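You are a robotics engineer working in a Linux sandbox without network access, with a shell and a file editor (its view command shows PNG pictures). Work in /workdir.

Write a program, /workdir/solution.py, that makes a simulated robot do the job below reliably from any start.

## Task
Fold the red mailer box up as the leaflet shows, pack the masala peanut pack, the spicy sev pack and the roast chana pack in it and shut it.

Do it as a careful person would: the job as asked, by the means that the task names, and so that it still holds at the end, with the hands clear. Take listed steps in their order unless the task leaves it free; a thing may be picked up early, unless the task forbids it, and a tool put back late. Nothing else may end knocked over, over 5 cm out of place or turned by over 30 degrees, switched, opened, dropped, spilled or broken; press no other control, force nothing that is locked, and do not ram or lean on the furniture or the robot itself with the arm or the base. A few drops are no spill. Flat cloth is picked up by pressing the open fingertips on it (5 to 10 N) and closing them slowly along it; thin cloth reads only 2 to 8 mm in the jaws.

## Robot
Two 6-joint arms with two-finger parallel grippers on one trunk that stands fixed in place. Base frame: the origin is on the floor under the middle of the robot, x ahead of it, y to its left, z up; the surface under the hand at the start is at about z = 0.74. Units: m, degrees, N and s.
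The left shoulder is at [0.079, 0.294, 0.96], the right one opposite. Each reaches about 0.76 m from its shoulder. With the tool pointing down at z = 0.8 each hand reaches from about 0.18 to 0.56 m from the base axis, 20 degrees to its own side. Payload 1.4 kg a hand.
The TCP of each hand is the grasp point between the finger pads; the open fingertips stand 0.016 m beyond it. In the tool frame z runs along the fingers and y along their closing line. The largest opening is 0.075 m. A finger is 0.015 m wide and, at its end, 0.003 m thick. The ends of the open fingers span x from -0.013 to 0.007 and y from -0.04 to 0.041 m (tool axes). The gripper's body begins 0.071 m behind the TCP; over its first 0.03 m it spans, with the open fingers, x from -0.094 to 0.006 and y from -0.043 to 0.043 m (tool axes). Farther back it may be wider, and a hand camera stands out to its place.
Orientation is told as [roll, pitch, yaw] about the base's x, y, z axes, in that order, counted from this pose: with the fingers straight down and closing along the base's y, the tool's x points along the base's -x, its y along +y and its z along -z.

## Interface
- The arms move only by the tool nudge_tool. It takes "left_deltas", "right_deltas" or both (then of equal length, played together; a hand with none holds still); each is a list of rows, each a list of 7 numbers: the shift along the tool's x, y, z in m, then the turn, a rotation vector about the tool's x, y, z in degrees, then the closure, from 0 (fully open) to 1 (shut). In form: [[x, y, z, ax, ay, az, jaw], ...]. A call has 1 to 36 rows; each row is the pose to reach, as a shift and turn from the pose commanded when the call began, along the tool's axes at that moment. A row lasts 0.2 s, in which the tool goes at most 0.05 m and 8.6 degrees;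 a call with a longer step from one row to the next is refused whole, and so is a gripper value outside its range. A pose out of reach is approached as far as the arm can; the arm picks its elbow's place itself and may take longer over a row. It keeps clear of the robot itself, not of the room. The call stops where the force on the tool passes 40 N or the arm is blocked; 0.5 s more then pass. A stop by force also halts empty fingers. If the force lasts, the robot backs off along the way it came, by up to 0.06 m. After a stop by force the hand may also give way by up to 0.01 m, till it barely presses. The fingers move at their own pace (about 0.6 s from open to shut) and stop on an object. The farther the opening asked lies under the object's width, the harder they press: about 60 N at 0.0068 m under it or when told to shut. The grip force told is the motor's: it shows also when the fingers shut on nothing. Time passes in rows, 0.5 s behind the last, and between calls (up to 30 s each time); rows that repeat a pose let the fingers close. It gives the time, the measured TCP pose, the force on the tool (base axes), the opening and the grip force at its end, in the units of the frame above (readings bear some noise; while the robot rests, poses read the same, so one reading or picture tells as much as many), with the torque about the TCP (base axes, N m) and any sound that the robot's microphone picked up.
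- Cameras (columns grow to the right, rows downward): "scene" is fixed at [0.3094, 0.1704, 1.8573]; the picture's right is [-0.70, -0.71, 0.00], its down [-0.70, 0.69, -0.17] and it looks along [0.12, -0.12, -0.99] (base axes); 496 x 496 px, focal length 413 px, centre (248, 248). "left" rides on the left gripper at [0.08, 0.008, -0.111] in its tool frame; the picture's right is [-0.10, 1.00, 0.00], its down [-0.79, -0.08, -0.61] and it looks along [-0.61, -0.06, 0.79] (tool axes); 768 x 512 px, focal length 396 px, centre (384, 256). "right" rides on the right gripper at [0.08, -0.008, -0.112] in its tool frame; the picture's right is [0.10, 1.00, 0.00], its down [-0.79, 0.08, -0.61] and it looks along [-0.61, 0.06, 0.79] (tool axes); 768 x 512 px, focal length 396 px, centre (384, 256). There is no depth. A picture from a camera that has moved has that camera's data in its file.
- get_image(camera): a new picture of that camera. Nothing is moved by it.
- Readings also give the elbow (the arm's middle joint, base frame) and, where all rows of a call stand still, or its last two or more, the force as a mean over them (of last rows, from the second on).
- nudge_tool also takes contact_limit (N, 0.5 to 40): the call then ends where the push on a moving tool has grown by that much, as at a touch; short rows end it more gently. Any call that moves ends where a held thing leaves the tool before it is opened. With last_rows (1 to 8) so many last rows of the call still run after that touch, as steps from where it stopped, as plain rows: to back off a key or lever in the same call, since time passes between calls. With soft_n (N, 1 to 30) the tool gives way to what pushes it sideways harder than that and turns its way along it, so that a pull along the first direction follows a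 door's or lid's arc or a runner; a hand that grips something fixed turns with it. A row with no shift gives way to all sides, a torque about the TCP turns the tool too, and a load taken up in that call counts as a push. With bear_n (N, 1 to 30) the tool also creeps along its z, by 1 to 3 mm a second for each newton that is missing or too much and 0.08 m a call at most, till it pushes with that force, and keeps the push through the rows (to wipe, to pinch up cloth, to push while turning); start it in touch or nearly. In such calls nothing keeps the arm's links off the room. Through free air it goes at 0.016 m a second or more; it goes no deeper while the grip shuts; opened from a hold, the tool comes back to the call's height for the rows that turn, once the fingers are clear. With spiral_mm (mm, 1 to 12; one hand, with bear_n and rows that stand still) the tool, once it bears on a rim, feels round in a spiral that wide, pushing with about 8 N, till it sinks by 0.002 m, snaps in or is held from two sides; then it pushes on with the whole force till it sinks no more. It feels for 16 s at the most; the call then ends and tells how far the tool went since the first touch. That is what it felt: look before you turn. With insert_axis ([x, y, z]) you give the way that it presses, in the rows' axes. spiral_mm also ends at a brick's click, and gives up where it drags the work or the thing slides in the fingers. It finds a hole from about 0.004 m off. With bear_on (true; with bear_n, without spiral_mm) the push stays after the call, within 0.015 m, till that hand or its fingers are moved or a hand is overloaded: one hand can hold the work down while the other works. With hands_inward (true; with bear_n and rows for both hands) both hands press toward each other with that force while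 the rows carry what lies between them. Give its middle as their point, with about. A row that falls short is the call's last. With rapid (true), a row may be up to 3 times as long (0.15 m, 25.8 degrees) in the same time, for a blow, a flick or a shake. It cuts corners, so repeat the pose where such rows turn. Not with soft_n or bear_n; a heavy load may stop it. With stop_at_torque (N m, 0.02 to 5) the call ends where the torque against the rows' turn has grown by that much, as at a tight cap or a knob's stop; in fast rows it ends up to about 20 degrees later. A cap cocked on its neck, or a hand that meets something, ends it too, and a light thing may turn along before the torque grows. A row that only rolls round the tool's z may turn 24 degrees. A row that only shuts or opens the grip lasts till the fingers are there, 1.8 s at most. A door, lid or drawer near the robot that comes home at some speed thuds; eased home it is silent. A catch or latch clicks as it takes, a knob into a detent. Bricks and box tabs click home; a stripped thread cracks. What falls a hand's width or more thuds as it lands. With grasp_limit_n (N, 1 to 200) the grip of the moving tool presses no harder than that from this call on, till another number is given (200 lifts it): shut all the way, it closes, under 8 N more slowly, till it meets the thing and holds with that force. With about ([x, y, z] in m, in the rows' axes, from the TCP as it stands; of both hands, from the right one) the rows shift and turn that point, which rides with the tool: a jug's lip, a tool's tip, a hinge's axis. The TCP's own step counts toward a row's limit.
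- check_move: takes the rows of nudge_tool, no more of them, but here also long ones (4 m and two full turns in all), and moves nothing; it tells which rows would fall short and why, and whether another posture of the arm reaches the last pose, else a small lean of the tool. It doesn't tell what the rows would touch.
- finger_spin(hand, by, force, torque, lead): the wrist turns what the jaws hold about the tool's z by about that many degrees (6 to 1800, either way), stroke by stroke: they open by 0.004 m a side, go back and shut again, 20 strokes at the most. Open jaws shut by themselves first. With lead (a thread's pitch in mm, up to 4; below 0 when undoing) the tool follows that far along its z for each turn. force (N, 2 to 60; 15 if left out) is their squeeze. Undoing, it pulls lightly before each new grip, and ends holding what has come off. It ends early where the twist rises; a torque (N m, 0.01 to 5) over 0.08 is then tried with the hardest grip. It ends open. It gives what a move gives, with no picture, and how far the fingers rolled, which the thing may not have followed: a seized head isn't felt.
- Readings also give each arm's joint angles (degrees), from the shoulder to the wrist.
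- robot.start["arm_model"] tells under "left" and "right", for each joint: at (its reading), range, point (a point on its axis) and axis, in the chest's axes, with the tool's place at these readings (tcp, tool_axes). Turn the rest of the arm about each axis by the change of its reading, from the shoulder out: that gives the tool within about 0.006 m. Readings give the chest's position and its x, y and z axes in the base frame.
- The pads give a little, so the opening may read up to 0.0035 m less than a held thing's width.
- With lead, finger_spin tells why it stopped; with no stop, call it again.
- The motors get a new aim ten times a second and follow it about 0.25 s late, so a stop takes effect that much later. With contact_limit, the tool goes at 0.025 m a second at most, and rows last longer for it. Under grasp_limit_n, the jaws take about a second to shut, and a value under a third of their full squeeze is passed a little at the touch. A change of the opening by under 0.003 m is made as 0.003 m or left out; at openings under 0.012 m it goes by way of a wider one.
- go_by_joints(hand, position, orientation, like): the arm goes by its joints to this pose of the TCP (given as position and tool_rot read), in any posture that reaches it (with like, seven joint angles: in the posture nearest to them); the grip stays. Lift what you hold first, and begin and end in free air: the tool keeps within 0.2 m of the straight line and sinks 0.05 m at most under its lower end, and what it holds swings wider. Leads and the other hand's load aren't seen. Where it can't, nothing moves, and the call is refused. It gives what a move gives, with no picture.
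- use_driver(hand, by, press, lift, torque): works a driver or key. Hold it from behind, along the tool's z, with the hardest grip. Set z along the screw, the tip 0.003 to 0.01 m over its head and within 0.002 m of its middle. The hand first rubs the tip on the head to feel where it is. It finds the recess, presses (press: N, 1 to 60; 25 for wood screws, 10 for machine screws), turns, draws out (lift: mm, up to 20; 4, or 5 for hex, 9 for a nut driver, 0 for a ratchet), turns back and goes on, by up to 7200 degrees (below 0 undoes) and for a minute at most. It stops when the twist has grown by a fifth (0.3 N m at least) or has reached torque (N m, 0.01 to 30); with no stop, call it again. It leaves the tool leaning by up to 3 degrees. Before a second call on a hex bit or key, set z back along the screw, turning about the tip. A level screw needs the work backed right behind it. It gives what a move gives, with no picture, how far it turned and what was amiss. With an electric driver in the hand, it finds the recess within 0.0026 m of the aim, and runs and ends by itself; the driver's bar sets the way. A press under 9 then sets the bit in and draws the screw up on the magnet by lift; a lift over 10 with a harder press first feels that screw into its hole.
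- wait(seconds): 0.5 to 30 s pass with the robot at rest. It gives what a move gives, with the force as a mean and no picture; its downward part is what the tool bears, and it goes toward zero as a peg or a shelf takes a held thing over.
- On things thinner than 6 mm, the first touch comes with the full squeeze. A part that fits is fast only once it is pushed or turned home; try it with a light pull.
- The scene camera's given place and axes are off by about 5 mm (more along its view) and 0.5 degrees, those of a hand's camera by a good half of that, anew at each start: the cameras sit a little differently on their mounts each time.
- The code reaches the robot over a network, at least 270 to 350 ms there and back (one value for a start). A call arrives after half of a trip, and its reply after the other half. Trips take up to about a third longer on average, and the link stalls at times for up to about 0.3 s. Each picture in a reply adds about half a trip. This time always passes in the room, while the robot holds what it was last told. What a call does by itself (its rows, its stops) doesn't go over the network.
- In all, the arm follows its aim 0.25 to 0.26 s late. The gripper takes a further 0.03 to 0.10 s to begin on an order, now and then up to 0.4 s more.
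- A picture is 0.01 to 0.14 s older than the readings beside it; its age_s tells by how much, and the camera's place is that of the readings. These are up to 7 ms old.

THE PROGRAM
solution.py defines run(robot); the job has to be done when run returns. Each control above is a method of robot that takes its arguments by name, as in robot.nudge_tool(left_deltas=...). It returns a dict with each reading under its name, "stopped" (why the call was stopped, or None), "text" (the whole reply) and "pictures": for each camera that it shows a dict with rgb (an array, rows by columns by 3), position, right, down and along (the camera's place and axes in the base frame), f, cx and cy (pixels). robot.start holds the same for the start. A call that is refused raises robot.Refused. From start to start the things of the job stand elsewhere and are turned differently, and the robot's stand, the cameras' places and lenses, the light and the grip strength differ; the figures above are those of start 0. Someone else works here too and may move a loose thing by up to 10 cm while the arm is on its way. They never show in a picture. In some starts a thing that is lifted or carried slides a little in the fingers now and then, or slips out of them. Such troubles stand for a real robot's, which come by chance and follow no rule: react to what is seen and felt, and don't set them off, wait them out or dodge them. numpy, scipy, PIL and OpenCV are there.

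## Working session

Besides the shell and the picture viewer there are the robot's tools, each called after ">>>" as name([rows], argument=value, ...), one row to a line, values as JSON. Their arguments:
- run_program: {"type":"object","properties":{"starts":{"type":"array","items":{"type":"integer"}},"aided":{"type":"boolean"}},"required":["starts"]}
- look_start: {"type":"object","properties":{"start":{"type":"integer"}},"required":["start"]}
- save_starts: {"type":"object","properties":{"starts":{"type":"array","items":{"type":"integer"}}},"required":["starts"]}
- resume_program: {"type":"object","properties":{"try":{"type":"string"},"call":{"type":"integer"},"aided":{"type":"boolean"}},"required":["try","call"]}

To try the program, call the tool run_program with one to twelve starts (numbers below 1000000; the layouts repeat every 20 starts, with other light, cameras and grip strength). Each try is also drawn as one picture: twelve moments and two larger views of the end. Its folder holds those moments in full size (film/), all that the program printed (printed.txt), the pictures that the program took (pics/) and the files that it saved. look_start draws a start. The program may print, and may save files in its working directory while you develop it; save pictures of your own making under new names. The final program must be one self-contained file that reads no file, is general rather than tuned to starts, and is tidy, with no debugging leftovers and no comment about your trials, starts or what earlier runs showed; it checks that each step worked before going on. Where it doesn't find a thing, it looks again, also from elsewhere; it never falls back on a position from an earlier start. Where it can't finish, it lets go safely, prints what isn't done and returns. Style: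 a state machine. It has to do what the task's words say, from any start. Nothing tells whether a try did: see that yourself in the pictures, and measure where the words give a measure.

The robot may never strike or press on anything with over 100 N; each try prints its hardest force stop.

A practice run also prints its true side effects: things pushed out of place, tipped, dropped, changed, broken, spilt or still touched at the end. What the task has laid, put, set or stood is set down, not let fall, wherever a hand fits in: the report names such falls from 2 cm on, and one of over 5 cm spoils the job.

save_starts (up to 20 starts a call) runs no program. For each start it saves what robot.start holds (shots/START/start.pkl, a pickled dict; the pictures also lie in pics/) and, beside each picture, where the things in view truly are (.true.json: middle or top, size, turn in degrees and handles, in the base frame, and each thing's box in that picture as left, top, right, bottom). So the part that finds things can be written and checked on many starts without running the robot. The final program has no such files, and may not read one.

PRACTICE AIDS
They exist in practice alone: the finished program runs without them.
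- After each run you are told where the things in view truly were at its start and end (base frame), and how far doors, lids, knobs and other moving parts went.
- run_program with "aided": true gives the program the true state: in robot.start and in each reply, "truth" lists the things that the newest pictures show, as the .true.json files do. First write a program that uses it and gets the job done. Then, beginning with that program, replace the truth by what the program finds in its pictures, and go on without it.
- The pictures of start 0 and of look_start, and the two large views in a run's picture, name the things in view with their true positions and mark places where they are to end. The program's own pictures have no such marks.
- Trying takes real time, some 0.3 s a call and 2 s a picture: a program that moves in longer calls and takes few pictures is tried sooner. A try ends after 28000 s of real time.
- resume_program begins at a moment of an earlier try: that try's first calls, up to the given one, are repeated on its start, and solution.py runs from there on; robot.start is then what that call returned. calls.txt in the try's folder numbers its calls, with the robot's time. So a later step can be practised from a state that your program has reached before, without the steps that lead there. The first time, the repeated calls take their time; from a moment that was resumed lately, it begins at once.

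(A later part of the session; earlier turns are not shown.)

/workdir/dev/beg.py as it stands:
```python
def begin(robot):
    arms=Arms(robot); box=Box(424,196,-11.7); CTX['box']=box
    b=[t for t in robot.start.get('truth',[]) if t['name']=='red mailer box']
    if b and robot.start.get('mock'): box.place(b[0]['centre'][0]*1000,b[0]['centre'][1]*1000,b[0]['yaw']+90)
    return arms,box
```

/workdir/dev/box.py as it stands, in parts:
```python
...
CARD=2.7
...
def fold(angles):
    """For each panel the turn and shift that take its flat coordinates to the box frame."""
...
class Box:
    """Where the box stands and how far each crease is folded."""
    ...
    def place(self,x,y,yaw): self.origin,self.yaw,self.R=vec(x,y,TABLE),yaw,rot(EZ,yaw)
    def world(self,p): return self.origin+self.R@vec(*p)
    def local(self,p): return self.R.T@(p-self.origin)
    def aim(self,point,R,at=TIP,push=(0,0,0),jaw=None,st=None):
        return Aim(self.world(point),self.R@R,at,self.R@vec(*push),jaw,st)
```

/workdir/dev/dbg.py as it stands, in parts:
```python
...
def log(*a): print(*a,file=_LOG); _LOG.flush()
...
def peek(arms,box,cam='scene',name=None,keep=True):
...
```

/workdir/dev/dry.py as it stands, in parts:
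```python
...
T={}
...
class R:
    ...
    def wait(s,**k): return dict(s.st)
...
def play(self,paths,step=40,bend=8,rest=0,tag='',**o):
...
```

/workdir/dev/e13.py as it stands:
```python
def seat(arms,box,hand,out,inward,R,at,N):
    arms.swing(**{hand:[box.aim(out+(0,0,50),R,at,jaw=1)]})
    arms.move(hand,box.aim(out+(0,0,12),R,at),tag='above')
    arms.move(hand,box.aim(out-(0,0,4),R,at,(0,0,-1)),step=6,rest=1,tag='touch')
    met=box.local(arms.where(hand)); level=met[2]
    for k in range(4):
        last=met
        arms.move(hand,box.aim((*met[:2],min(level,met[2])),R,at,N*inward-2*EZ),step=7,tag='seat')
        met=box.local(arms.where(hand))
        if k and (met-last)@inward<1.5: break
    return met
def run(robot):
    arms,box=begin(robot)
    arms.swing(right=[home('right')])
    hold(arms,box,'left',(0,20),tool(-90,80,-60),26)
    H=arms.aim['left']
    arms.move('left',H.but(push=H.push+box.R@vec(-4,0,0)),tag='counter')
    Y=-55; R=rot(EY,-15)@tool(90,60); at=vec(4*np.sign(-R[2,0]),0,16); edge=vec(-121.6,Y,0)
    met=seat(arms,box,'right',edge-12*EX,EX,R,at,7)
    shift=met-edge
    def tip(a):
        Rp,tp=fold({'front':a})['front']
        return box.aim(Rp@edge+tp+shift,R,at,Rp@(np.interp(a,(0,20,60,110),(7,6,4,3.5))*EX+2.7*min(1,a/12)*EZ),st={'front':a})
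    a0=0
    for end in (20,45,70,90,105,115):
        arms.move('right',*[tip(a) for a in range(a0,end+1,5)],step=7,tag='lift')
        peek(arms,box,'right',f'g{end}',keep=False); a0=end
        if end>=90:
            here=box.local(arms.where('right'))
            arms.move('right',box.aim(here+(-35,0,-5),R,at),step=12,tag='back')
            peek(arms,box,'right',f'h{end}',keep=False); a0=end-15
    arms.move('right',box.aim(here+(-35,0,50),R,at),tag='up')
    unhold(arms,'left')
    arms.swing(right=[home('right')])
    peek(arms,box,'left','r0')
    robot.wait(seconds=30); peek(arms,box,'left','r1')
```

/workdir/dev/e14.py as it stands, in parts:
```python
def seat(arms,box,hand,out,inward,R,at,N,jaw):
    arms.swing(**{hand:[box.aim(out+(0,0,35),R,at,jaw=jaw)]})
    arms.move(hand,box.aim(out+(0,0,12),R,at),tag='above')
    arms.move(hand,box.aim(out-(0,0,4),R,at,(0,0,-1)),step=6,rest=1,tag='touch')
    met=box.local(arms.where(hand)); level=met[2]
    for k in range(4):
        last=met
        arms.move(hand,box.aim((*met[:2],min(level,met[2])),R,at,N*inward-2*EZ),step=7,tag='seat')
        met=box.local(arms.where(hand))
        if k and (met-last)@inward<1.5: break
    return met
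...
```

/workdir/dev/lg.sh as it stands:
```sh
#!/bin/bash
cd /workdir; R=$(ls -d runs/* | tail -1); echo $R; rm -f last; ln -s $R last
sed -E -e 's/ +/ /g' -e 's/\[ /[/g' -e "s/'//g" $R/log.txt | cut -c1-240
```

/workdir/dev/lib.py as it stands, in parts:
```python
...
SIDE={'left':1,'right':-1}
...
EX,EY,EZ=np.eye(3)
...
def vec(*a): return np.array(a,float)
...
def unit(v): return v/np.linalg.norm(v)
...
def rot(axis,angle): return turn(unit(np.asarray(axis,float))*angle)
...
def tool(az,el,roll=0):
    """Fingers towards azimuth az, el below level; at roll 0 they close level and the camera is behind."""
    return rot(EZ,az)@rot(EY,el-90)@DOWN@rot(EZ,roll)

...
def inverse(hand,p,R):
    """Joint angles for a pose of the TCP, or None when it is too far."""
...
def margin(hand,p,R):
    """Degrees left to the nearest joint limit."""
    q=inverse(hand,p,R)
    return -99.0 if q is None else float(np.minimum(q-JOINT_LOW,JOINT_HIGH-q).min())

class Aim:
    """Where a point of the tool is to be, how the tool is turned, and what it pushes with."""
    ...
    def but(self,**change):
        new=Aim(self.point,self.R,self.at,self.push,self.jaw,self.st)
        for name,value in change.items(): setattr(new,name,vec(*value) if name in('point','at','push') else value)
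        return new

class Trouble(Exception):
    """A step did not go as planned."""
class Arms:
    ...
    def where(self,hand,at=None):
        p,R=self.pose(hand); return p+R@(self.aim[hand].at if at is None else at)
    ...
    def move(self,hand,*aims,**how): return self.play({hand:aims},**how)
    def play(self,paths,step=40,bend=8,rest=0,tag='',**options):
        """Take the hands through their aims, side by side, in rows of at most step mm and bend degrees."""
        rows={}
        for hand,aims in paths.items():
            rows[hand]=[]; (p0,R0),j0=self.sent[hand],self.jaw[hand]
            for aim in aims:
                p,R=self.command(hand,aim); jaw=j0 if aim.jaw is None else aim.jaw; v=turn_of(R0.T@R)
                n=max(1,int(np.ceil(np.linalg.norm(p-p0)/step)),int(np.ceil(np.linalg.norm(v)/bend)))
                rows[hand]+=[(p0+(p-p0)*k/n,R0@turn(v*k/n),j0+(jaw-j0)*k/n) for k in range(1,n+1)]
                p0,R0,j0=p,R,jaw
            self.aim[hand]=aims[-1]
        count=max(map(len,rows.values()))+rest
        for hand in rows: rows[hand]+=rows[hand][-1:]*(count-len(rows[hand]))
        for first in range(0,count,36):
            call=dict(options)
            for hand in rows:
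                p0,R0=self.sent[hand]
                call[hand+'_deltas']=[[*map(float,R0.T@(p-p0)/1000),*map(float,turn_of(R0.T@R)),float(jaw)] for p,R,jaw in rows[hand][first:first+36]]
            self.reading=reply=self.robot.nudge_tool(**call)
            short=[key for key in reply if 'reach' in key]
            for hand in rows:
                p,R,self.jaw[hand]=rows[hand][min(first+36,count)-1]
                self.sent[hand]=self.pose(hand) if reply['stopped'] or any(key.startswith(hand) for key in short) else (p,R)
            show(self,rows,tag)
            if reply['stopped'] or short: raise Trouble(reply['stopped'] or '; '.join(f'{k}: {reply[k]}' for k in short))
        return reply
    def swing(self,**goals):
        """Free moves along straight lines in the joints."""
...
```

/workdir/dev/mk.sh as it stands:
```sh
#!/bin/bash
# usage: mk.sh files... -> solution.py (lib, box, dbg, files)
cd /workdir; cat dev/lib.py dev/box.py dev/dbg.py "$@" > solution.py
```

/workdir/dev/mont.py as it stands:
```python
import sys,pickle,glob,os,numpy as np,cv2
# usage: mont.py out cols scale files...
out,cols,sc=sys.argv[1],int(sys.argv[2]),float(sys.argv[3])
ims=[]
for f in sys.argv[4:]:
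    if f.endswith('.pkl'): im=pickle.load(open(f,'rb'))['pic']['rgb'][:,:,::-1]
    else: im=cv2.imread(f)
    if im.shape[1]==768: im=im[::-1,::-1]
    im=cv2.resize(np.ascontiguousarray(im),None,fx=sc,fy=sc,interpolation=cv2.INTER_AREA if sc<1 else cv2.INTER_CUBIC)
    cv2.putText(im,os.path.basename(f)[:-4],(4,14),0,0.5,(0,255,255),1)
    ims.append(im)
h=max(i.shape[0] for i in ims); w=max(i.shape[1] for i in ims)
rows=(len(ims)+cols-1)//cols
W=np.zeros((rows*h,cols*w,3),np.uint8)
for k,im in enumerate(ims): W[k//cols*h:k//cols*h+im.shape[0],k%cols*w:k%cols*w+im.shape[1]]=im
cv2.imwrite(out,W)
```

```bash
cd /workdir; dev/lg.sh | grep -v above
```

```text
runs/024_start0
t7 hold0 l at[11. 27.2 2.5] e[1. 2.2 3.8] F[-0.1 -0.4 -3.7] w0.0
t8 hold l at[9.8 28.2 -0.6] e[-1.2 1. -3.1] F[-0.1 -0.1 -26.6] w0.0
t10 counter l at[4.4 28.5 -1.8] e[-6.5 1.3 -4.3] F[-6. -0.1 -26.4] w0.0
a 0 0 60 1 8
t16 touch r at[-135. -52.6 2.9] e[-1.4 -2.6 6.9] F[0.4 2.2 -4.7] w0.0
t18 seat r at[-118.8 -53. 3.1] e[16.2 -0.4 0.1] F[5.7 -0.1 -1.4] w0.0
t19 seat r at[-117.8 -53.2 3.2] e[1. -0.1 0.2] F[7.6 -0.3 -1.7] w0.0
t23 lift r at[-116.1 -52.2 16. ] e[0.6 1. -1.2] F[7.8 -0.7 3.3] w0.0
 angles [9.9, 10.0, 10.1, 10.2, 10.3, 10.4, 10.4]
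b -8 0 60 1 8
t48 touch r at[-134.1 -51.3 3.7] e[-0.5 -1.3 7.7] F[0.1 1.9 -4.4] w0.0
t50 seat r at[-118.8 -51.6 3.3] e[15.3 -0.3 -0.4] F[5.9 0.1 -1.7] w0.0
t52 seat r at[-118.1 -51.5 4.2] e[0.7 0. 0.8] F[7.8 0.3 -2.1] w0.0
t55 lift r at[-116.6 -51.2 15.9] e[0.4 0.4 -2.3] F[7.9 -0.5 3.4] w0.0
 angles [9.8, 9.9, 10.0, 10.0, 10.1, 10.2, 10.3]
c 0 20 60 1 8
t80 touch r at[-132.3 -51.9 3.4] e[1.3 -1.9 7.4] F[-0.1 1.9 -4.3] w0.0
t83 seat r at[-118.8 -52. 3.3] e[13.5 -0.1 -0.1] F[6.1 -0. -1.7] w0.0
t84 seat r at[-117.9 -52.1 3.1] e[0.9 -0.1 -0.2] F[7.7 -0.2 -1.6] w0.0
t87 lift r at[-117. -51.7 14.3] e[-0. 0.4 -2.8] F[7.9 -0.4 3.6] w0.0
 angles [8.8, 9.0, 9.1, 9.2, 9.3, 9.4, 9.4]
d 0 -20 60 1 8
t113 touch r at[-132.8 -51.9 3. ] e[0.8 -1.9 7. ] F[0.5 2.1 -4.6] w0.0
t116 seat r at[-116.5 -50.7 5.2] e[16.3 1.2 2.2] F[5.6 -0.5 -1.4] w0.0
t117 seat r at[-65. -60.1 6.4] e[51.6 -9.4 3.4] F[0.5 -0. -0.2] w0.0
t120 seat r at[-11.1 -68.9 10.1] e[53.9 -8.8 7. ] F[0.1 0.3 -0.7] w0.0
t122 seat r at[44.5 -76.7 14. ] e[55.5 -7.8 11. ] F[0.4 0.6 -1. ] w0.0
t128 lift r at[111.9 -71.6 59.3] e[66.4 5.1 31.3] F[-0.6 -0.8 1.8] w0.0
 angles [0.0]
e 6 0 60 0.2 8
t135 touch r at[-133.6 -51.8 3.4] e[0. -1.8 7.4] F[0.2 2.2 -4.6] w59.7
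t138 seat r at[-116.2 -52.9 3.8] e[17.3 -1.2 0.4] F[5.6 0.2 -1.8] w60.1
t139 seat r at[-114.9 -53.1 3.6] e[1.3 -0.1 0.2] F[7.6 -0.2 -1.7] w60.3
t142 lift r at[-113.9 -52.2 15.1] e[0. 0.9 -2.4] F[7.9 -0.7 3.7] w60.3
 angles [9.0, 9.0, 9.1, 9.2, 9.3, 9.4, 9.4]
f 0 0 60 1 5
t168 touch r at[-132.6 -52.3 2.8] e[1. -2.3 6.8] F[0.1 2.2 -4.5] w0.0
t170 seat r at[-118.8 -54.4 3.7] e[13.7 -2.1 0.9] F[3.2 0.5 -2.3] w0.0
t171 seat r at[-118.3 -54.8 3.1] e[0.5 -0.4 0.2] F[4.7 -0.3 -1.8] w0.0
t174 lift r at[-96.5 -54. 16.3] e[20.8 0.8 -0.7] F[1.8 -1. 4.2] w0.0
 angles [0.1]
```

```bash
cd /workdir; python3 - <<'E'
s=open('dev/e13.py').read()
s=s.replace("vec(-4,0,0)","vec(-7,0,0)").replace("(0,20),tool(-90,80,-60),26","(15,30),tool(-90,80,-60),28").replace("at,7)","at,10)").replace("rot(EY,-15)@tool(90,60)","tool(105,60)").replace("Y=-55","Y=-50")
s=s.replace("np.interp(a,(0,20,60,110),(7,6,4,3.5))*EX+2.7*min(1,a/12)*EZ","np.interp(a,(0,30,60,110),(10,10,7,4.5))*EX+3*min(1,a/12)*EZ")
s=s.replace("for end in (20,45,70,90,105,115)","for end in (15,30,45,60,75,90,105,115)").replace("step=7,tag='lift'","step=5,tag='lift'").replace("(0,0,50)","(0,0,35)").replace("(-35,0,50)","(-35,-40,30)")
open('dev/e14.py','w').write(s)
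E
dev/mk.sh dev/steps.py dev/beg.py dev/e14.py; python3 dev/dry.py 0
```

```text
0 lift  GAP(27, 'arm', 'wrist')
0 lift  GAP(24, 'arm', 'wrist')
0 back  GAP(29, 'arm', 'wrist')
0 lift  GAP(22, 'arm', 'wrist')
0 back  GAP(28, 'arm', 'wrist')
```

>>> run_program(starts=[0], aided=true)

```text
start 0: the program ran to its end; ended at 85 s after 38 calls; force stops 0; side effects: none; picture: runs/025_start0/film.png
truly, at the start (base frame, m): red mailer box middle [0.424, 0.196, 0.741], turned -102.0 degrees; masala peanut pack middle [0.352, -0.226, 0.757], turned -77.0 degrees; red mailer box inside top [0.427, 0.195, 0.743], turned -102.0 degrees; spicy sev pack middle [0.426, -0.205, 0.757], turned -74.0 degrees; roast chana pack middle [0.499, -0.184, 0.757], turned -71.0 degrees; red mailer box front wall middle [0.337, 0.214, 0.741], turned to 0.0 degrees (shut 90.0, open 0.0); red mailer box right front ear middle [0.314, 0.101, 0.741], turned to -0.0 degrees (shut 90.0, open 0.0); red mailer box right outer wall middle [0.398, 0.072, 0.741], turned to -0.0 degrees (shut 90.0, open 0.0); red mailer box left front ear middle [0.361, 0.326, 0.741], turned to -0.0 degrees (shut 90.0, open 0.0); red mailer box right wall top middle [0.391, 0.037, 0.741], turned to 0.0 degrees (shut 90.0, open 0.0); red mailer box back wall middle [0.511, 0.178, 0.741], turned to -0.0 degrees (shut 90.0, open 0.0); red mailer box left outer wall middle [0.449, 0.319, 0.741], turned to -0.0 degrees (shut 90.0, open 0.0); red mailer box right back ear middle [0.486, 0.065, 0.741], turned to 0.0 degrees (shut 90.0, open 0.0); red mailer box right inner wall middle [0.384, 0.003, 0.741], turned to 0.0 degrees (shut 90.0, open 0.0); red mailer box left wall top middle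 [0.456, 0.354, 0.741], turned to 0.0 degrees (shut 90.0, open 0.0); red mailer box left back ear middle [0.533, 0.291, 0.741], turned to 0.0 degrees (shut 90.0, open 0.0)
truly, at the end (base frame, m): red mailer box middle [0.427, 0.195, 0.742], turned -99.0 degrees; masala peanut pack middle [0.352, -0.226, 0.757], turned -77.0 degrees; red mailer box inside top [0.431, 0.194, 0.743], turned -99.0 degrees; spicy sev pack middle [0.426, -0.205, 0.757], turned -74.0 degrees; roast chana pack middle [0.499, -0.184, 0.757], turned -71.0 degrees; red mailer box left outer wall middle [0.446, 0.319, 0.742], turned to 0.1 degrees (shut 90.0, open 0.0); red mailer box back wall middle [0.515, 0.181, 0.742], turned to 0.0 degrees (shut 90.0, open 0.0); red mailer box left back ear middle [0.531, 0.295, 0.742], turned to 0.0 degrees (shut 90.0, open 0.0); red mailer box front wall middle [0.34, 0.208, 0.742], turned to 0.6 degrees (shut 90.0, open 0.0); red mailer box left wall top middle [0.452, 0.355, 0.742], turned to -0.0 degrees (shut 90.0, open 0.0); red mailer box left front ear middle [0.358, 0.322, 0.742], turned to 0.0 degrees (shut 90.0, open 0.0); red mailer box left inner wall middle [0.457, 0.39, 0.742], turned to -0.0 degrees (shut 90.0, open 0.0); red mailer box right outer wall middle [0.408, 0.07, 0.742], turned to 0.1 degrees (shut 90.0, open 0.0); red mailer box lid middle [0.602, 0.168, 0.742], turned to -0.0 degrees (shut 90.0, open 0.0); red mailer box left lid wing middle [0.618, 0.273, 0.742], turned to 0.0 degrees (shut 90.0, open 0.0); red mailer box right back ear middle [0.496, 0.068, 0.742], turned to 0.0 degrees (shut 90.0, open 0.0)
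truly, parts that move: red mailer box front wall turns from 90 (shut) to 0 (open) degrees: 0 at the start, 0 to 0.6 on the way, 0.6 at the end; red mailer box right front ear turns from 90 (shut) to 0 (open) degrees: -0 at the start, -0 to -0 on the way, 0 at the end; red mailer box right outer wall turns from 90 (shut) to 0 (open) degrees: -0 at the start, -0 to 0.1 on the way, 0.1 at the end; red mailer box left front ear turns from 90 (shut) to 0 (open) degrees: -0 at the start, -0 to -0 on the way, 0 at the end; red mailer box right wall top turns from 90 (shut) to 0 (open) degrees: 0 at the start, 0 to 0 on the way, 0 at the end; red mailer box back wall turns from 90 (shut) to 0 (open) degrees: -0 at the start, -0 to -0 on the way, 0 at the end; red mailer box left outer wall turns from 90 (shut) to 0 (open) degrees: -0 at the start, -0 to 0.1 on the way, 0.1 at the end; red mailer box right back ear turns from 90 (shut) to 0 (open) degrees: 0 at the start, 0 to 0 on the way, 0 at the end
```

```bash
cd /workdir; dev/lg.sh | grep -v above
```

```text
runs/025_start0
t7 hold0 l at[15.5 31.5 2.5] e[0.5 1.5 3.8] F[-0. -0.3 -3.6] w0.0
t9 hold l at[14.3 32. -0.8] e[-1.2 0.4 -3.3] F[-0.2 0. -26.5] w0.0
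t10 counter l at[8.5 31.8 -1.9] e[-7. 0.3 -4.4] F[-7.1 0. -26.2] w0.0
t16 touch r at[-133.8 -52.7 3.1] e[-0.2 -2.7 7.1] F[0.1 2.1 -4.4] w0.0
t19 seat r at[-118.3 -51.2 2.8] e[15.5 1.5 -0.3] F[7.9 -0.5 -1.2] w0.0
t20 seat r at[-117.3 -51.4 2.9] e[1. -0.2 0.1] F[9.5 -0.3 -1.5] w0.0
t22 lift r at[-48.2 -60.2 17.9] e[67.2 -8.8 -1.9] F[1.1 -0.6 3.3] w0.0
 SEE g15 {front: 0.6} ([0.428, 0.195, 0.741], -9.0, 0)
t24 lift r at[-38.1 -59.9 32.1] e[71.1 -8.5 -3.6] F[-0.2 -0.6 1.5] w0.0
 SEE g30 {front: 0.6} ([0.428, 0.195, 0.741], -9.0, 0)
t27 lift r at[-43.8 -64.7 38.3] e[55.3 -13.3 -11.1] F[-0. -0.1 0.5] w0.0
 SEE g45 {front: 0.6} ([0.428, 0.195, 0.741], -9.0, 0)
t29 lift r at[-46. -68. 43.4] e[39.8 -16.6 -16.6] F[-0.3 -0.5 0.5] w0.0
 SEE g60 {front: 0.6} ([0.428, 0.195, 0.741], -9.0, 0)
t31 lift r at[-43.2 -69.4 47.9] e[27.1 -18. -19. ] F[-0. -0.1 -0.5] w0.0
 SEE g75 {front: 0.6} ([0.428, 0.195, 0.741], -9.0, 0)
t33 lift r at[-37.2 -70. 47.3] e[16.2 -18.6 -22.1] F[-0.1 0.1 -0.5] w0.0
 SEE g90 {front: 0.6} ([0.428, 0.195, 0.741], -9.0, 0)
t35 back r at[-70.5 -71.3 39.3] e[1.7 -1.4 -3. ] F[-0.3 -0.3 0.9] w0.0
 SEE h90 {front: 0.6} ([0.428, 0.195, 0.741], -9.0, 0)
t39 lift r at[-30.5 -70. 43.1] e[6. -18.7 -24.5] F[-0.1 -0.2 -0.1] w0.0
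 SEE g105 {front: 0.6} ([0.428, 0.195, 0.741], -9.0, 0)
t40 back r at[-63.5 -71.6 34.8] e[2. -1.6 -3.3] F[-0.4 -0.3 0.9] w0.0
 SEE h105 {front: 0.6} ([0.428, 0.195, 0.741], -9.0, 0)
t44 lift r at[-26.6 -70.3 39.3] e[-0.8 -18.9 -24.7] F[-0. -0. -0.4] w0.0
 SEE g115 {front: 0.6} ([0.428, 0.195, 0.741], -9.0, 0)
t46 back r at[-60.1 -70.9 31.3] e[1.5 -0.5 -3. ] F[-0.2 0. 0.8] w0.0
 SEE h115 {front: 0.6} ([0.428, 0.195, 0.741], -9.0, 0)
t48 up r at[-61.8 -110.1 66.3] e[-0.2 0.3 -2.9] F[-0.1 -0.5 1.2] w0.0
t51 unhold l at[7.4 44.7 85.8] e[-2. -1.1 -3.1] F[-0. 0.1 1.5] w0.0
 SEE r0 {front: 0.6} ([0.427, 0.195, 0.742], -9.0, 0)
 SEE r1 {front: 0.6} ([0.427, 0.195, 0.742], -9.0, 0)
```

```bash
cd /workdir
cat > dev/steps.py <<'E'
def ease(hand,aim):
    q=inverse(hand,aim.tcp,aim.R)
    return -99 if q is None else min(margin(hand,aim.tcp,aim.R),q[2]-25)
def bearing(hand,point): return np.degrees(np.arctan2(point[1]-300*SIDE[hand],point[0]-60))
def natural(hand,points,steepest=85):
    """The steepest easy way to point at all these places."""
    az=bearing(hand,np.mean(points,0))
    for el in range(steepest,34,-5):
        R=tool(az,el)
        if min(ease(hand,Aim(p+(0,0,z),R)) for p in points for z in(0,40))>14: return R
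    raise Trouble(f'the {hand} hand cannot reach')
def home(hand): return Aim((310,SIDE[hand]*(360 if hand=='left' else 200),910),tool(0 if hand=='left' else 30,80),jaw=1)
def press(arms,spots,force):
    """Set the shut fingertips down and lean on them."""
    arms.swing(**{h:[a.but(point=a.point+(0,0,45),jaw=1)] for h,a in spots.items()})
    arms.play({h:[a.but(point=a.point+(0,0,6)),a.but(point=a.point-(0,0,5),push=(0,0,-2))] for h,a in spots.items()},step=15,tag='down')
    arms.play({h:[a.but(point=arms.where(h),push=(0,0,-force))] for h,a in spots.items()},step=12,tag='press')
def release(arms,hands,by=45):
    paths={}
    for h in hands:
        aim=arms.aim[h].but(point=arms.where(h),push=(0,0,0))
        paths[h]=[aim,aim.but(point=aim.point+(0,0,12)),aim.but(point=aim.point+(0,0,by))]
    arms.play(paths,step=20,tag='release')
def shove(arms,box,x,y,yaw,grips,force=12):
    """Slide and turn the card under two pressing fingertips."""
    start=vec(*box.origin[:2],box.yaw); goal=vec(x,y,yaw)
    poses=[Box(*(start+(goal-start)*k)) for k in np.linspace(0,1,9)]
    tracks={h:np.array([b.world((*g,CARD)) for b in poses]) for h,g in grips.items()}
    R={h:natural(h,tracks[h]) for h in grips}
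    press(arms,{h:Aim(tracks[h][0],R[h]) for h in grips},force)
    paths={}
    for h,track in tracks.items():
        level=vec(0,0,arms.aim[h].point[2]-track[0][2]); way=np.gradient(track,axis=0)
        paths[h]=[Aim(p+level,R[h],push=force*(0.5*unit(v)-EZ),st={'pose':(*b.origin[:2],b.yaw)}) for p,v,b in zip(track,way,poses)]
    count=max(len(p) for p in paths.values())
    arms.play(paths,step=60,tag='shove')
    release(arms,list(grips))
    box.place(x,y,yaw)
E
cat > dev/e15.py <<'E'
def run(robot):
    arms,box=begin(robot)
    for k in range(3):
        by=np.clip(75-box.yaw,-50,50)
        g=rot(EZ,-box.yaw-by/2)@vec(0,105,0)
        shove(arms,box,400,190 if box.yaw+by<60 else 150,box.yaw+by,{'left':g[:2],'right':-g[:2]})
        log('want',box.origin,box.yaw); peek(arms,box,'left')
E
dev/mk.sh dev/steps.py dev/beg.py dev/e15.py; python3 dev/dry.py 0
```

```text
0 shove  MARGIN(-99, 'l', array([  7.5,  37.5, 109.5,  28. ,  90. ,   0. ]))/workdir/solution.py:18: RuntimeWarning: invalid value encountered in divide
  def unit(v): return v/np.linalg.norm(v)
```

```bash
cd /workdir; sed -i 's/range(3)/range(2)/' dev/e15.py; dev/mk.sh dev/steps.py dev/beg.py dev/e15.py; python3 dev/dry.py 0
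```

```text
(no output)
```

>>> run_program(starts=[0], aided=true)

```text
start 0: the program ran to its end; ended at 24 s after 12 calls; force stops 0; side effects: none; picture: runs/026_start0/film.png
truly, at the start (base frame, m): red mailer box middle [0.424, 0.196, 0.741], turned -102.0 degrees; masala peanut pack middle [0.352, -0.226, 0.757], turned -77.0 degrees; red mailer box inside top [0.427, 0.195, 0.743], turned -102.0 degrees; spicy sev pack middle [0.426, -0.205, 0.757], turned -74.0 degrees; roast chana pack middle [0.499, -0.184, 0.757], turned -71.0 degrees; red mailer box front wall middle [0.337, 0.214, 0.741], turned to 0.0 degrees (shut 90.0, open 0.0); red mailer box right front ear middle [0.314, 0.101, 0.741], turned to -0.0 degrees (shut 90.0, open 0.0); red mailer box right outer wall middle [0.398, 0.072, 0.741], turned to -0.0 degrees (shut 90.0, open 0.0); red mailer box left front ear middle [0.361, 0.326, 0.741], turned to -0.0 degrees (shut 90.0, open 0.0); red mailer box right wall top middle [0.391, 0.037, 0.741], turned to 0.0 degrees (shut 90.0, open 0.0); red mailer box back wall middle [0.511, 0.178, 0.741], turned to -0.0 degrees (shut 90.0, open 0.0); red mailer box left outer wall middle [0.449, 0.319, 0.741], turned to -0.0 degrees (shut 90.0, open 0.0); red mailer box right back ear middle [0.486, 0.065, 0.741], turned to 0.0 degrees (shut 90.0, open 0.0); red mailer box right inner wall middle [0.384, 0.003, 0.741], turned to 0.0 degrees (shut 90.0, open 0.0); red mailer box left wall top middle [0.456, 0.354, 0.741], turned to 0.0 degrees (shut 90.0, open 0.0); red mailer box left back ear middle [0.533, 0.291, 0.741], turned to 0.0 degrees (shut 90.0, open 0.0)
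truly, at the end (base frame, m): red mailer box middle [0.397, 0.153, 0.742], turned -22.0 degrees; masala peanut pack middle [0.352, -0.226, 0.757], turned -77.0 degrees; red mailer box inside top [0.399, 0.157, 0.743], turned -22.0 degrees; spicy sev pack middle [0.426, -0.205, 0.757], turned -74.0 degrees; roast chana pack middle [0.499, -0.184, 0.757], turned -71.0 degrees; red mailer box right front ear middle [0.47, 0.028, 0.742], turned to 0.0 degrees (shut 90.0, open 0.0); red mailer box left back ear middle [0.324, 0.278, 0.742], turned to 0.1 degrees (shut 90.0, open 0.0); red mailer box back wall middle [0.431, 0.235, 0.742], turned to -0.0 degrees (shut 90.0, open 0.0); red mailer box front wall middle [0.363, 0.071, 0.742], turned to -0.0 degrees (shut 90.0, open 0.0); red mailer box left outer wall middle [0.281, 0.201, 0.742], turned to 0.0 degrees (shut 90.0, open 0.0); red mailer box right outer wall middle [0.514, 0.105, 0.742], turned to 0.0 degrees (shut 90.0, open 0.0); red mailer box left lid wing middle [0.366, 0.357, 0.742], turned to 0.1 degrees (shut 90.0, open 0.0); red mailer box right wall top middle [0.547, 0.091, 0.742], turned to 0.1 degrees (shut 90.0, open 0.0); red mailer box left wall top middle [0.247, 0.214, 0.742], turned to 0.0 degrees (shut 90.0, open 0.0); red mailer box lid middle [0.464, 0.316, 0.742], turned to 0.0 degrees (shut 90.0, open 0.0); red mailer box right inner wall middle [0.58, 0.078, 0.742], turned to 0.0 degrees (shut 90.0, open 0.0)
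truly, parts that move: red mailer box front wall turns from 90 (shut) to 0 (open) degrees: 0 at the start, 0 to 0 on the way, -0 at the end; red mailer box right front ear turns from 90 (shut) to 0 (open) degrees: -0 at the start, -0 to -0 on the way, 0 at the end; red mailer box right outer wall turns from 90 (shut) to 0 (open) degrees: -0 at the start, -0 to -0 on the way, 0 at the end; red mailer box left front ear turns from 90 (shut) to 0 (open) degrees: -0 at the start, -0 to -0 on the way, 0 at the end; red mailer box right wall top turns from 90 (shut) to 0 (open) degrees: 0 at the start, 0 to 0.1 on the way, 0.1 at the end; red mailer box back wall turns from 90 (shut) to 0 (open) degrees: -0 at the start, -0 to -0 on the way, -0 at the end; red mailer box left outer wall turns from 90 (shut) to 0 (open) degrees: -0 at the start, -0 to -0 on the way, 0 at the end; red mailer box right back ear turns from 90 (shut) to 0 (open) degrees: 0 at the start, 0 to 0.1 on the way, 0.1 at the end
```

```bash
cd /workdir; dev/lg.sh | grep -v above
```

```text
runs/026_start0
t6 down l at[23.2 101.8 3. ] e[-0.9 -0.4 5.3] F[0.3 0.1 -4.3] w0.0
t6 down r at[-26.4 -102.2 5.4] e[-2.3 -0. 7.7] F[0.9 1.2 -5.2] w0.0
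t8 press l at[22.8 100.8 1.8] e[-0.4 -1. -1.2] F[-0.1 0.1 -11.5] w0.0
t8 press r at[-27.9 -103. 4.7] e[-1.4 -0.8 -0.7] F[0.1 -0.1 -11.9] w0.0
t11 shove l at[-92. 68.9 2. ] e[-7. -4.6 -0.9] F[-4.8 -2.4 -11.8] w0.0
t11 shove r at[50.5 -88.4 4.8] e[10. 6.5 -0.6] F[3.3 2.2 -10. ] w0.0
t13 release l at[-94.4 69.3 44.8] e[-2.3 0.4 -2.3] F[-0.2 -0.1 2. ] w0.0
t13 release r at[48.5 -91.1 41.1] e[-1.9 -2.7 -8.7] F[-0.4 -0.6 2.2] w0.0
want [400. 190. 740.] 38.3
 SEE {} ([0.403, 0.198, 0.742], 33.0, 0)
t17 down l at[85.1 61.2 3. ] e[0.1 -0.6 5.3] F[0.2 -0.1 -4.6] w0.0
t17 down r at[-85.3 -62.1 6. ] e[-0.4 -0.4 8.3] F[0.4 0.1 -4.6] w0.0
t18 press l at[84.4 61.3 1.8] e[-0.7 0.1 -1.2] F[-0.1 0.1 -11.3] w0.0
t18 press r at[-86. -62.9 4.7] e[-0.7 -0.8 -1.2] F[0.1 0.1 -11.7] w0.0
t21 shove l at[-11. 58.9 2.8] e[-4.2 -5.2 -0.2] F[-5.1 -0.2 -11.8] w0.0
t21 shove r at[-48.6 -149.7 4.2] e[1.9 -8.3 -1.8] F[3. -3.8 -11.2] w0.0
t23 release l at[-12.1 60.3 45.6] e[-1.1 1.4 -2.2] F[-0. -0. 1.5] w0.0
t23 release r at[-51.1 -148.7 41.9] e[-2.6 0.9 -7.3] F[0.3 -0. 1.7] w0.0
want [400. 150. 740.] 75.0
 SEE {} ([0.397, 0.153, 0.742], 68.0, 0)
```

```bash
cd /workdir
cat >> dev/steps.py <<'E'
def hold(arms,box,hand,point,force=26,counter=(0,0,0),steepest=75):
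    spot_=box.world((*point,CARD))
    press(arms,{hand:Aim(spot_,natural(hand,[spot_],steepest))},force)
def brace(arms,box,hand,against):
    aim=arms.aim[hand]; return aim.but(push=box.R@vec(*against)+aim.push[2]*EZ)
def seat(arms,box,hand,edge,inward,R,at,N):
    """Set the fingertip on the table before an edge and slide it against the edge."""
    out=edge-13*inward
    arms.swing(**{hand:[box.aim(out+(0,0,40),R,at,jaw=1)]})
    arms.move(hand,box.aim(out+(0,0,10),R,at),box.aim(out-(0,0,4),R,at,(0,0,-1)),step=10,rest=1,tag='touch')
    met=box.local(arms.where(hand)); level=met[2]
    for k in range(3):
        last=met
        arms.move(hand,box.aim((*met[:2],min(level,met[2])),R,at,N*inward-2*EZ),step=7,tag='seat')
        met=box.local(arms.where(hand))
        if k and (met-last)@inward<2: return met
        if (met-edge)@inward>16: break
    raise Trouble('the finger missed the edge')
E
cat > dev/e15.py <<'E'
def place(arms,box,x,y,yaw):
    for k in range(4):
        if abs(yaw-box.yaw)<4 and np.hypot(x-box.origin[0],y-box.origin[1])<10: break
        by=np.clip(yaw-box.yaw+5*np.sign(yaw-box.yaw),-55,55)
        g=rot(EZ,-box.yaw-by/2)@vec(0,105,0)
        shove(arms,box,x,190 if box.yaw+by<60 else y,box.yaw+by,{'left':g[:2],'right':-g[:2]})
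        peek(arms,box,'left')
def run(robot):
    arms,box=begin(robot)
    place(arms,box,410,110,80)
    arms.swing(right=[home('right').but(point=(330,-100,880))])
    hold(arms,box,'left',(30,22))
    arms.move('left',brace(arms,box,'left',(-6,0,0)),tag='counter')
    Y=22; R=tool(-105,75); at=vec(4,0,16); edge=vec(-121.6,Y,0)
    met=seat(arms,box,'right',edge,EX,R,at,10)
    shift=met-edge
    def tip(a):
        Rp,tp=fold({'front':a})['front']
        return box.aim(Rp@edge+tp+shift,rot(EY,-np.interp(a,(30,100),(0,22)))@R,at,Rp@(np.interp(a,(0,30,60,110),(10,10,7,4.5))*EX+3*min(1,a/12)*EZ),st={'front':a})
    a0=0
    for end in (10,15,20,30,45,60,75,90,105,115):
        arms.move('right',*[tip(a) for a in range(a0,end+1,5)],step=5,tag='lift')
        ang=peek(arms,box,'right',f'g{end}',keep=False); a0=end
        if ang.get('front',end)<end/3: return
        if end>=90:
            here=box.local(arms.where('right')); R1=box.R.T@arms.aim['right'].R
            arms.move('right',box.aim(here+(-35,0,-5),R1,at),step=12,tag='back')
            peek(arms,box,'right',f'h{end}',keep=False); a0=end-15
    arms.move('right',box.aim(here+(-45,0,40),R1,at),tag='up')
    release(arms,['left'],100)
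    peek(arms,box,'left','r0')
    robot.wait(seconds=30); peek(arms,box,'left','r1')
E
dev/mk.sh dev/steps.py dev/beg.py dev/e15.py; python3 dev/dry.py 0
```

```text
0 lift  GAP(23, 'body', 'tip')
```

>>> run_program(starts=[0], aided=true)

```text
start 0: the program crashed; ended at 26 s after 14 calls; force stops 1, the hardest at 40 N; side effects: none; picture: runs/027_start0/film.png
truly, at the start (base frame, m): red mailer box middle [0.424, 0.196, 0.741], turned -102.0 degrees; masala peanut pack middle [0.352, -0.226, 0.757], turned -77.0 degrees; red mailer box inside top [0.427, 0.195, 0.743], turned -102.0 degrees; spicy sev pack middle [0.426, -0.205, 0.757], turned -74.0 degrees; roast chana pack middle [0.499, -0.184, 0.757], turned -71.0 degrees; red mailer box front wall middle [0.337, 0.214, 0.741], turned to 0.0 degrees (shut 90.0, open 0.0); red mailer box right front ear middle [0.314, 0.101, 0.741], turned to -0.0 degrees (shut 90.0, open 0.0); red mailer box right outer wall middle [0.398, 0.072, 0.741], turned to -0.0 degrees (shut 90.0, open 0.0); red mailer box left front ear middle [0.361, 0.326, 0.741], turned to -0.0 degrees (shut 90.0, open 0.0); red mailer box right wall top middle [0.391, 0.037, 0.741], turned to 0.0 degrees (shut 90.0, open 0.0); red mailer box back wall middle [0.511, 0.178, 0.741], turned to -0.0 degrees (shut 90.0, open 0.0); red mailer box left outer wall middle [0.449, 0.319, 0.741], turned to -0.0 degrees (shut 90.0, open 0.0); red mailer box right back ear middle [0.486, 0.065, 0.741], turned to 0.0 degrees (shut 90.0, open 0.0); red mailer box right inner wall middle [0.384, 0.003, 0.741], turned to 0.0 degrees (shut 90.0, open 0.0); red mailer box left wall top middle [0.456, 0.354, 0.741], turned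 to 0.0 degrees (shut 90.0, open 0.0); red mailer box left back ear middle [0.533, 0.291, 0.741], turned to 0.0 degrees (shut 90.0, open 0.0)
truly, at the end (base frame, m): red mailer box middle [0.404, 0.116, 0.742], turned -15.0 degrees; masala peanut pack middle [0.352, -0.226, 0.757], turned -77.0 degrees; red mailer box inside top [0.405, 0.12, 0.743], turned -15.0 degrees; spicy sev pack middle [0.426, -0.205, 0.757], turned -74.0 degrees; roast chana pack middle [0.499, -0.184, 0.757], turned -71.0 degrees; red mailer box front wall middle [0.381, 0.03, 0.742], turned to -0.0 degrees (shut 90.0, open 0.0); red mailer box back wall middle [0.426, 0.202, 0.742], turned to -0.0 degrees (shut 90.0, open 0.0); red mailer box lid middle [0.448, 0.287, 0.742], turned to 0.0 degrees (shut 90.0, open 0.0); red mailer box left back ear middle [0.314, 0.229, 0.742], turned to 0.1 degrees (shut 90.0, open 0.0); red mailer box right front ear middle [0.493, 0.002, 0.742], turned to 0.1 degrees (shut 90.0, open 0.0); red mailer box left lid wing middle [0.345, 0.313, 0.742], turned to 0.1 degrees (shut 90.0, open 0.0); red mailer box left front ear middle [0.27, 0.06, 0.742], turned to 0.0 degrees (shut 90.0, open 0.0); red mailer box right back ear middle [0.537, 0.172, 0.742], turned to 0.1 degrees (shut 90.0, open 0.0); red mailer box right lid wing middle [0.551, 0.26, 0.742], turned to 0.1 degrees (shut 90.0, open 0.0); red mailer box left outer wall middle [0.282, 0.147, 0.742], turned to 0.0 degrees (shut 90.0, open 0.0); red mailer box right outer wall middle [0.526, 0.084, 0.742], turned to 0.0 degrees (shut 90.0, open 0.0)
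truly, parts that move: red mailer box front wall turns from 90 (shut) to 0 (open) degrees: 0 at the start, 0 to 0 on the way, -0 at the end; red mailer box right front ear turns from 90 (shut) to 0 (open) degrees: -0 at the start, -0 to 0.1 on the way, 0.1 at the end; red mailer box right outer wall turns from 90 (shut) to 0 (open) degrees: -0 at the start, -0 to -0 on the way, 0 at the end; red mailer box left front ear turns from 90 (shut) to 0 (open) degrees: -0 at the start, -0 to -0 on the way, 0 at the end; red mailer box right wall top turns from 90 (shut) to 0 (open) degrees: 0 at the start, 0 to 0.1 on the way, 0.1 at the end; red mailer box back wall turns from 90 (shut) to 0 (open) degrees: -0 at the start, -0 to -0 on the way, -0 at the end; red mailer box left outer wall turns from 90 (shut) to 0 (open) degrees: -0 at the start, -0 to -0 on the way, 0 at the end; red mailer box right back ear turns from 90 (shut) to 0 (open) degrees: 0 at the start, 0 to 0.1 on the way, 0.1 at the end
Traceback (most recent call last):
  File "solution.py", line 285, in run
    place(arms,box,410,110,80)
    ~~~~~^^^^^^^^^^^^^^^^^^^^^
  File "solution.py", line 281, in place
    shove(arms,box,x,190 if box.yaw+by<60 else y,box.yaw+by,{'left':g[:2],'right':-g[:2]})
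    ~~~~~^^^^^^^^^^^^^^^^^^^^^^^^^^^^^^^^^^^^^^^^^^^^^^^^^^^^^^^^^^^^^^^^^^^^^^^^^^^^^^^^^
  File "solution.py", line 244, in shove
    press(arms,{h:Aim(tracks[h][0],R[h]) for h in grips},force)
    ~~~~~^^^^^^^^^^^^^^^^^^^^^^^^^^^^^^^^^^^^^^^^^^^^^^^^^^^^^^
  File "solution.py", line 230, in press
    arms.play({h:[a.but(point=a.point+(0,0,6)),a.but(point=a.point-(0,0,5),push=(0,0,-2))] for h,a in spots.items()},step=15,tag='down')
    ~~~~~~~~~^^^^^^^^^^^^^^^^^^^^^^^^^^^^^^^^^^^^^^^^^^^^^^^^^^^^^^^^^^^^^^^^^^^^^^^^^^^^^^^^^^^^^^^^^^^^^^^^^^^^^^^^^^^^^^^^^^^^^^^^^^^
  File "solution.py", line 129, in play
    if reply['stopped'] or short: raise Trouble(reply['stopped'] or '; '.join(f'{k}: {reply[k]}' for k in short))
                                  ^^^^^^^^^^^^^^^^^^^^^^^^^^^^^^^^^^^^^^^^^^^^^^^^^^^^^^^^^^^^^^^^^^^^^^^^^^^^^^^
<run_path>.Trouble: stopped in row 5 (left hand): the force on the tool passed its limit at 40 N (the readings are from after the stop); the commanded pose is now the measured one
```

```bash
cd /workdir; dev/lg.sh | grep -v -e down -e press -e release -e shove
```

```text
runs/027_start0
 SEE {} ([0.408, 0.197, 0.741], 37.0, 0)
 SEE {} ([0.404, 0.116, 0.742], 75.0, 0)
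 {stopped: stopped in row 5 (left hand): the force on the tool passed its limit at 40 N (the readings are from after the stop); the commanded pose is now the measured one, stops so far: 1, the hardest at 40 N, stopped in row 5 (left hand): 
```

```bash
cd /workdir; tail -8 last/log.txt | cut -c1-200; tail -3 last/calls.txt; python3 dev/mont.py /tmp/m.png 2 1 last/film/10* last/film/11*
```

```text
t21 shove l at[-29.1  25.1   2.9] e[-2.  -6.6  0. ] F[ -4.9  -1.3 -12. ] w0.0
t21 shove r at[ -71.7 -186.5    3.6] e[  2.7 -13.5  -2.8] F[  1.2  -4.  -10.7] w0.0
t23 release l at[-29.1  26.8  45.9] e[-0.   1.8 -2. ] F[-0.  -0.1  1.1] w0.0
t23 release r at[ -73.3 -185.6   44. ] e[-1.6  0.9 -4.5] F[-0.3  0.   1.4] w0.0
  SEE  {} ([0.404, 0.116, 0.742], 75.0, 0)
t26 down l at[102.3  17.2   5.3] e[-1.1 -1.   7.6] F[0. 0. 0.] w0.0
t26 down r at[-104.7  -16.     7. ] e[-1.3  2.3  9.3] F[0. 0. 0.] w0.0
    {'stopped': 'stopped in row 5 (left hand): the force on the tool passed its limit at 40 N (the readings are from after the stop); the commanded pose is now the measured one', 'stops so far': '1, t
12 23.1 s get_image
13 24.5 s nudge_tool
14 26.3 s nudge_tool
```

View /tmp/m.png

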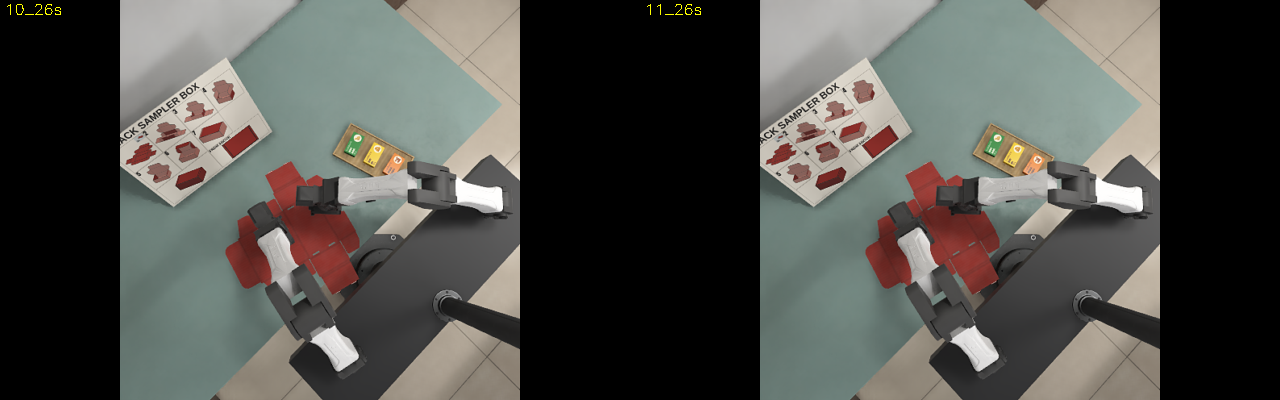

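```bash
cd /workdir
python3 - <<'E'
s=open('dev/lib.py').read()
s=s.replace("push=(0,0,0),jaw=None,st=None):\n        self.point,self.R,self.at,self.push,self.jaw=vec(*point),R,vec(*at),vec(*push),jaw","push=(0,0,0),jaw=None,st=None,step=None):\n        self.point,self.R,self.at,self.push,self.jaw,self.step=vec(*point),R,vec(*at),vec(*push),jaw,step")
s=s.replace("np.linalg.norm(p-p0)/step)","np.linalg.norm(p-p0)/(aim.step or step))")
open('dev/lib.py','w').write(s)
s=open('dev/box.py').read()
s=s.replace("jaw=None,st=None):\n        return Aim(self.world(point),self.R@R,at,self.R@vec(*push),jaw,st)","jaw=None,st=None,step=None):\n        return Aim(self.world(point),self.R@R,at,self.R@vec(*push),jaw,st,step)")
open('dev/box.py','w').write(s)
s=open('dev/steps.py').read()
s=s.replace("[a.but(point=a.point+(0,0,6)),a.but(point=a.point-(0,0,5),push=(0,0,-2))]","[a.but(point=a.point+(0,0,12)),a.but(point=a.point-(0,0,4),push=(0,0,-1),step=4)]")
s=s.replace("box.aim(out+(0,0,10),R,at),box.aim(out-(0,0,4),R,at,(0,0,-1)),step=10","box.aim(out+(0,0,12),R,at),box.aim(out-(0,0,4),R,at,(0,0,-1),step=4),step=15")
open('dev/steps.py','w').write(s)
s=open('dev/e15.py').read()
s=s.replace("<4 and","<7 and")
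open('dev/e15.py','w').write(s)
E
dev/mk.sh dev/steps.py dev/beg.py dev/e15.py; python3 dev/dry.py 0
```

```text
0 lift  GAP(29, 'wrist', 'wrist')
0 lift  GAP(29, 'wrist', 'wrist')
0 lift  GAP(23, 'body', 'tip')
```

>>> run_program(starts=[0], aided=true)

```text
start 0: the program ran to its end; ended at 52 s after 29 calls; force stops 0; side effects: gift is still touched; picture: runs/028_start0/film.png
truly, at the start (base frame, m): red mailer box middle [0.424, 0.196, 0.741], turned -102.0 degrees; masala peanut pack middle [0.352, -0.226, 0.757], turned -77.0 degrees; red mailer box inside top [0.427, 0.195, 0.743], turned -102.0 degrees; spicy sev pack middle [0.426, -0.205, 0.757], turned -74.0 degrees; roast chana pack middle [0.499, -0.184, 0.757], turned -71.0 degrees; red mailer box front wall middle [0.337, 0.214, 0.741], turned to 0.0 degrees (shut 90.0, open 0.0); red mailer box right front ear middle [0.314, 0.101, 0.741], turned to -0.0 degrees (shut 90.0, open 0.0); red mailer box right outer wall middle [0.398, 0.072, 0.741], turned to -0.0 degrees (shut 90.0, open 0.0); red mailer box left front ear middle [0.361, 0.326, 0.741], turned to -0.0 degrees (shut 90.0, open 0.0); red mailer box right wall top middle [0.391, 0.037, 0.741], turned to 0.0 degrees (shut 90.0, open 0.0); red mailer box back wall middle [0.511, 0.178, 0.741], turned to -0.0 degrees (shut 90.0, open 0.0); red mailer box left outer wall middle [0.449, 0.319, 0.741], turned to -0.0 degrees (shut 90.0, open 0.0); red mailer box right back ear middle [0.486, 0.065, 0.741], turned to 0.0 degrees (shut 90.0, open 0.0); red mailer box right inner wall middle [0.384, 0.003, 0.741], turned to 0.0 degrees (shut 90.0, open 0.0); red mailer box left wall top middle [0.456, 0.354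, 0.741], turned to 0.0 degrees (shut 90.0, open 0.0); red mailer box left back ear middle [0.533, 0.291, 0.741], turned to 0.0 degrees (shut 90.0, open 0.0)
truly, at the end (base frame, m): red mailer box middle [0.403, 0.116, 0.741], turned -15.0 degrees; masala peanut pack middle [0.352, -0.226, 0.757], turned -77.0 degrees; red mailer box inside top [0.404, 0.12, 0.743], turned -15.0 degrees; spicy sev pack middle [0.426, -0.205, 0.757], turned -74.0 degrees; roast chana pack middle [0.499, -0.184, 0.757], turned -71.0 degrees; red mailer box back wall middle [0.426, 0.203, 0.742], turned to 0.0 degrees (shut 90.0, open 0.0); red mailer box front wall middle [0.38, 0.031, 0.742], turned to 0.1 degrees (shut 90.0, open 0.0); red mailer box left back ear middle [0.315, 0.231, 0.742], turned to 0.1 degrees (shut 90.0, open 0.0); red mailer box left outer wall middle [0.281, 0.149, 0.742], turned to 0.0 degrees (shut 90.0, open 0.0); red mailer box left front ear middle [0.269, 0.061, 0.742], turned to 0.0 degrees (shut 90.0, open 0.0); red mailer box left wall top middle [0.247, 0.158, 0.742], turned to 0.0 degrees (shut 90.0, open 0.0); red mailer box lid middle [0.449, 0.287, 0.742], turned to -0.0 degrees (shut 90.0, open 0.0); red mailer box right front ear middle [0.492, 0.002, 0.742], turned to 0.0 degrees (shut 90.0, open 0.0); red mailer box right back ear middle [0.537, 0.171, 0.742], turned to 0.1 degrees (shut 90.0, open 0.0); red mailer box right outer wall middle [0.525, 0.084, 0.742], turned to 0.0 degrees (shut 90.0, open 0.0); red mailer box left lid wing middle [0.346, 0.314, 0.742], turned to 0.1 degrees (shut 90.0, open 0.0)
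truly, parts that move: red mailer box front wall turns from 90 (shut) to 0 (open) degrees: 0 at the start, 0 to 12.8 on the way, 0.1 at the end; red mailer box right front ear turns from 90 (shut) to 0 (open) degrees: -0 at the start, -0 to -0 on the way, 0 at the end; red mailer box right outer wall turns from 90 (shut) to 0 (open) degrees: -0 at the start, -0 to 0.1 on the way, 0 at the end; red mailer box left front ear turns from 90 (shut) to 0 (open) degrees: -0 at the start, -0 to -0 on the way, 0 at the end; red mailer box right wall top turns from 90 (shut) to 0 (open) degrees: 0 at the start, 0 to 0.1 on the way, 0.1 at the end; red mailer box back wall turns from 90 (shut) to 0 (open) degrees: -0 at the start, -0 to -0 on the way, 0 at the end; red mailer box left outer wall turns from 90 (shut) to 0 (open) degrees: -0 at the start, -0 to -0 on the way, 0 at the end; red mailer box right back ear turns from 90 (shut) to 0 (open) degrees: 0 at the start, 0 to 0.1 on the way, 0.1 at the end
```

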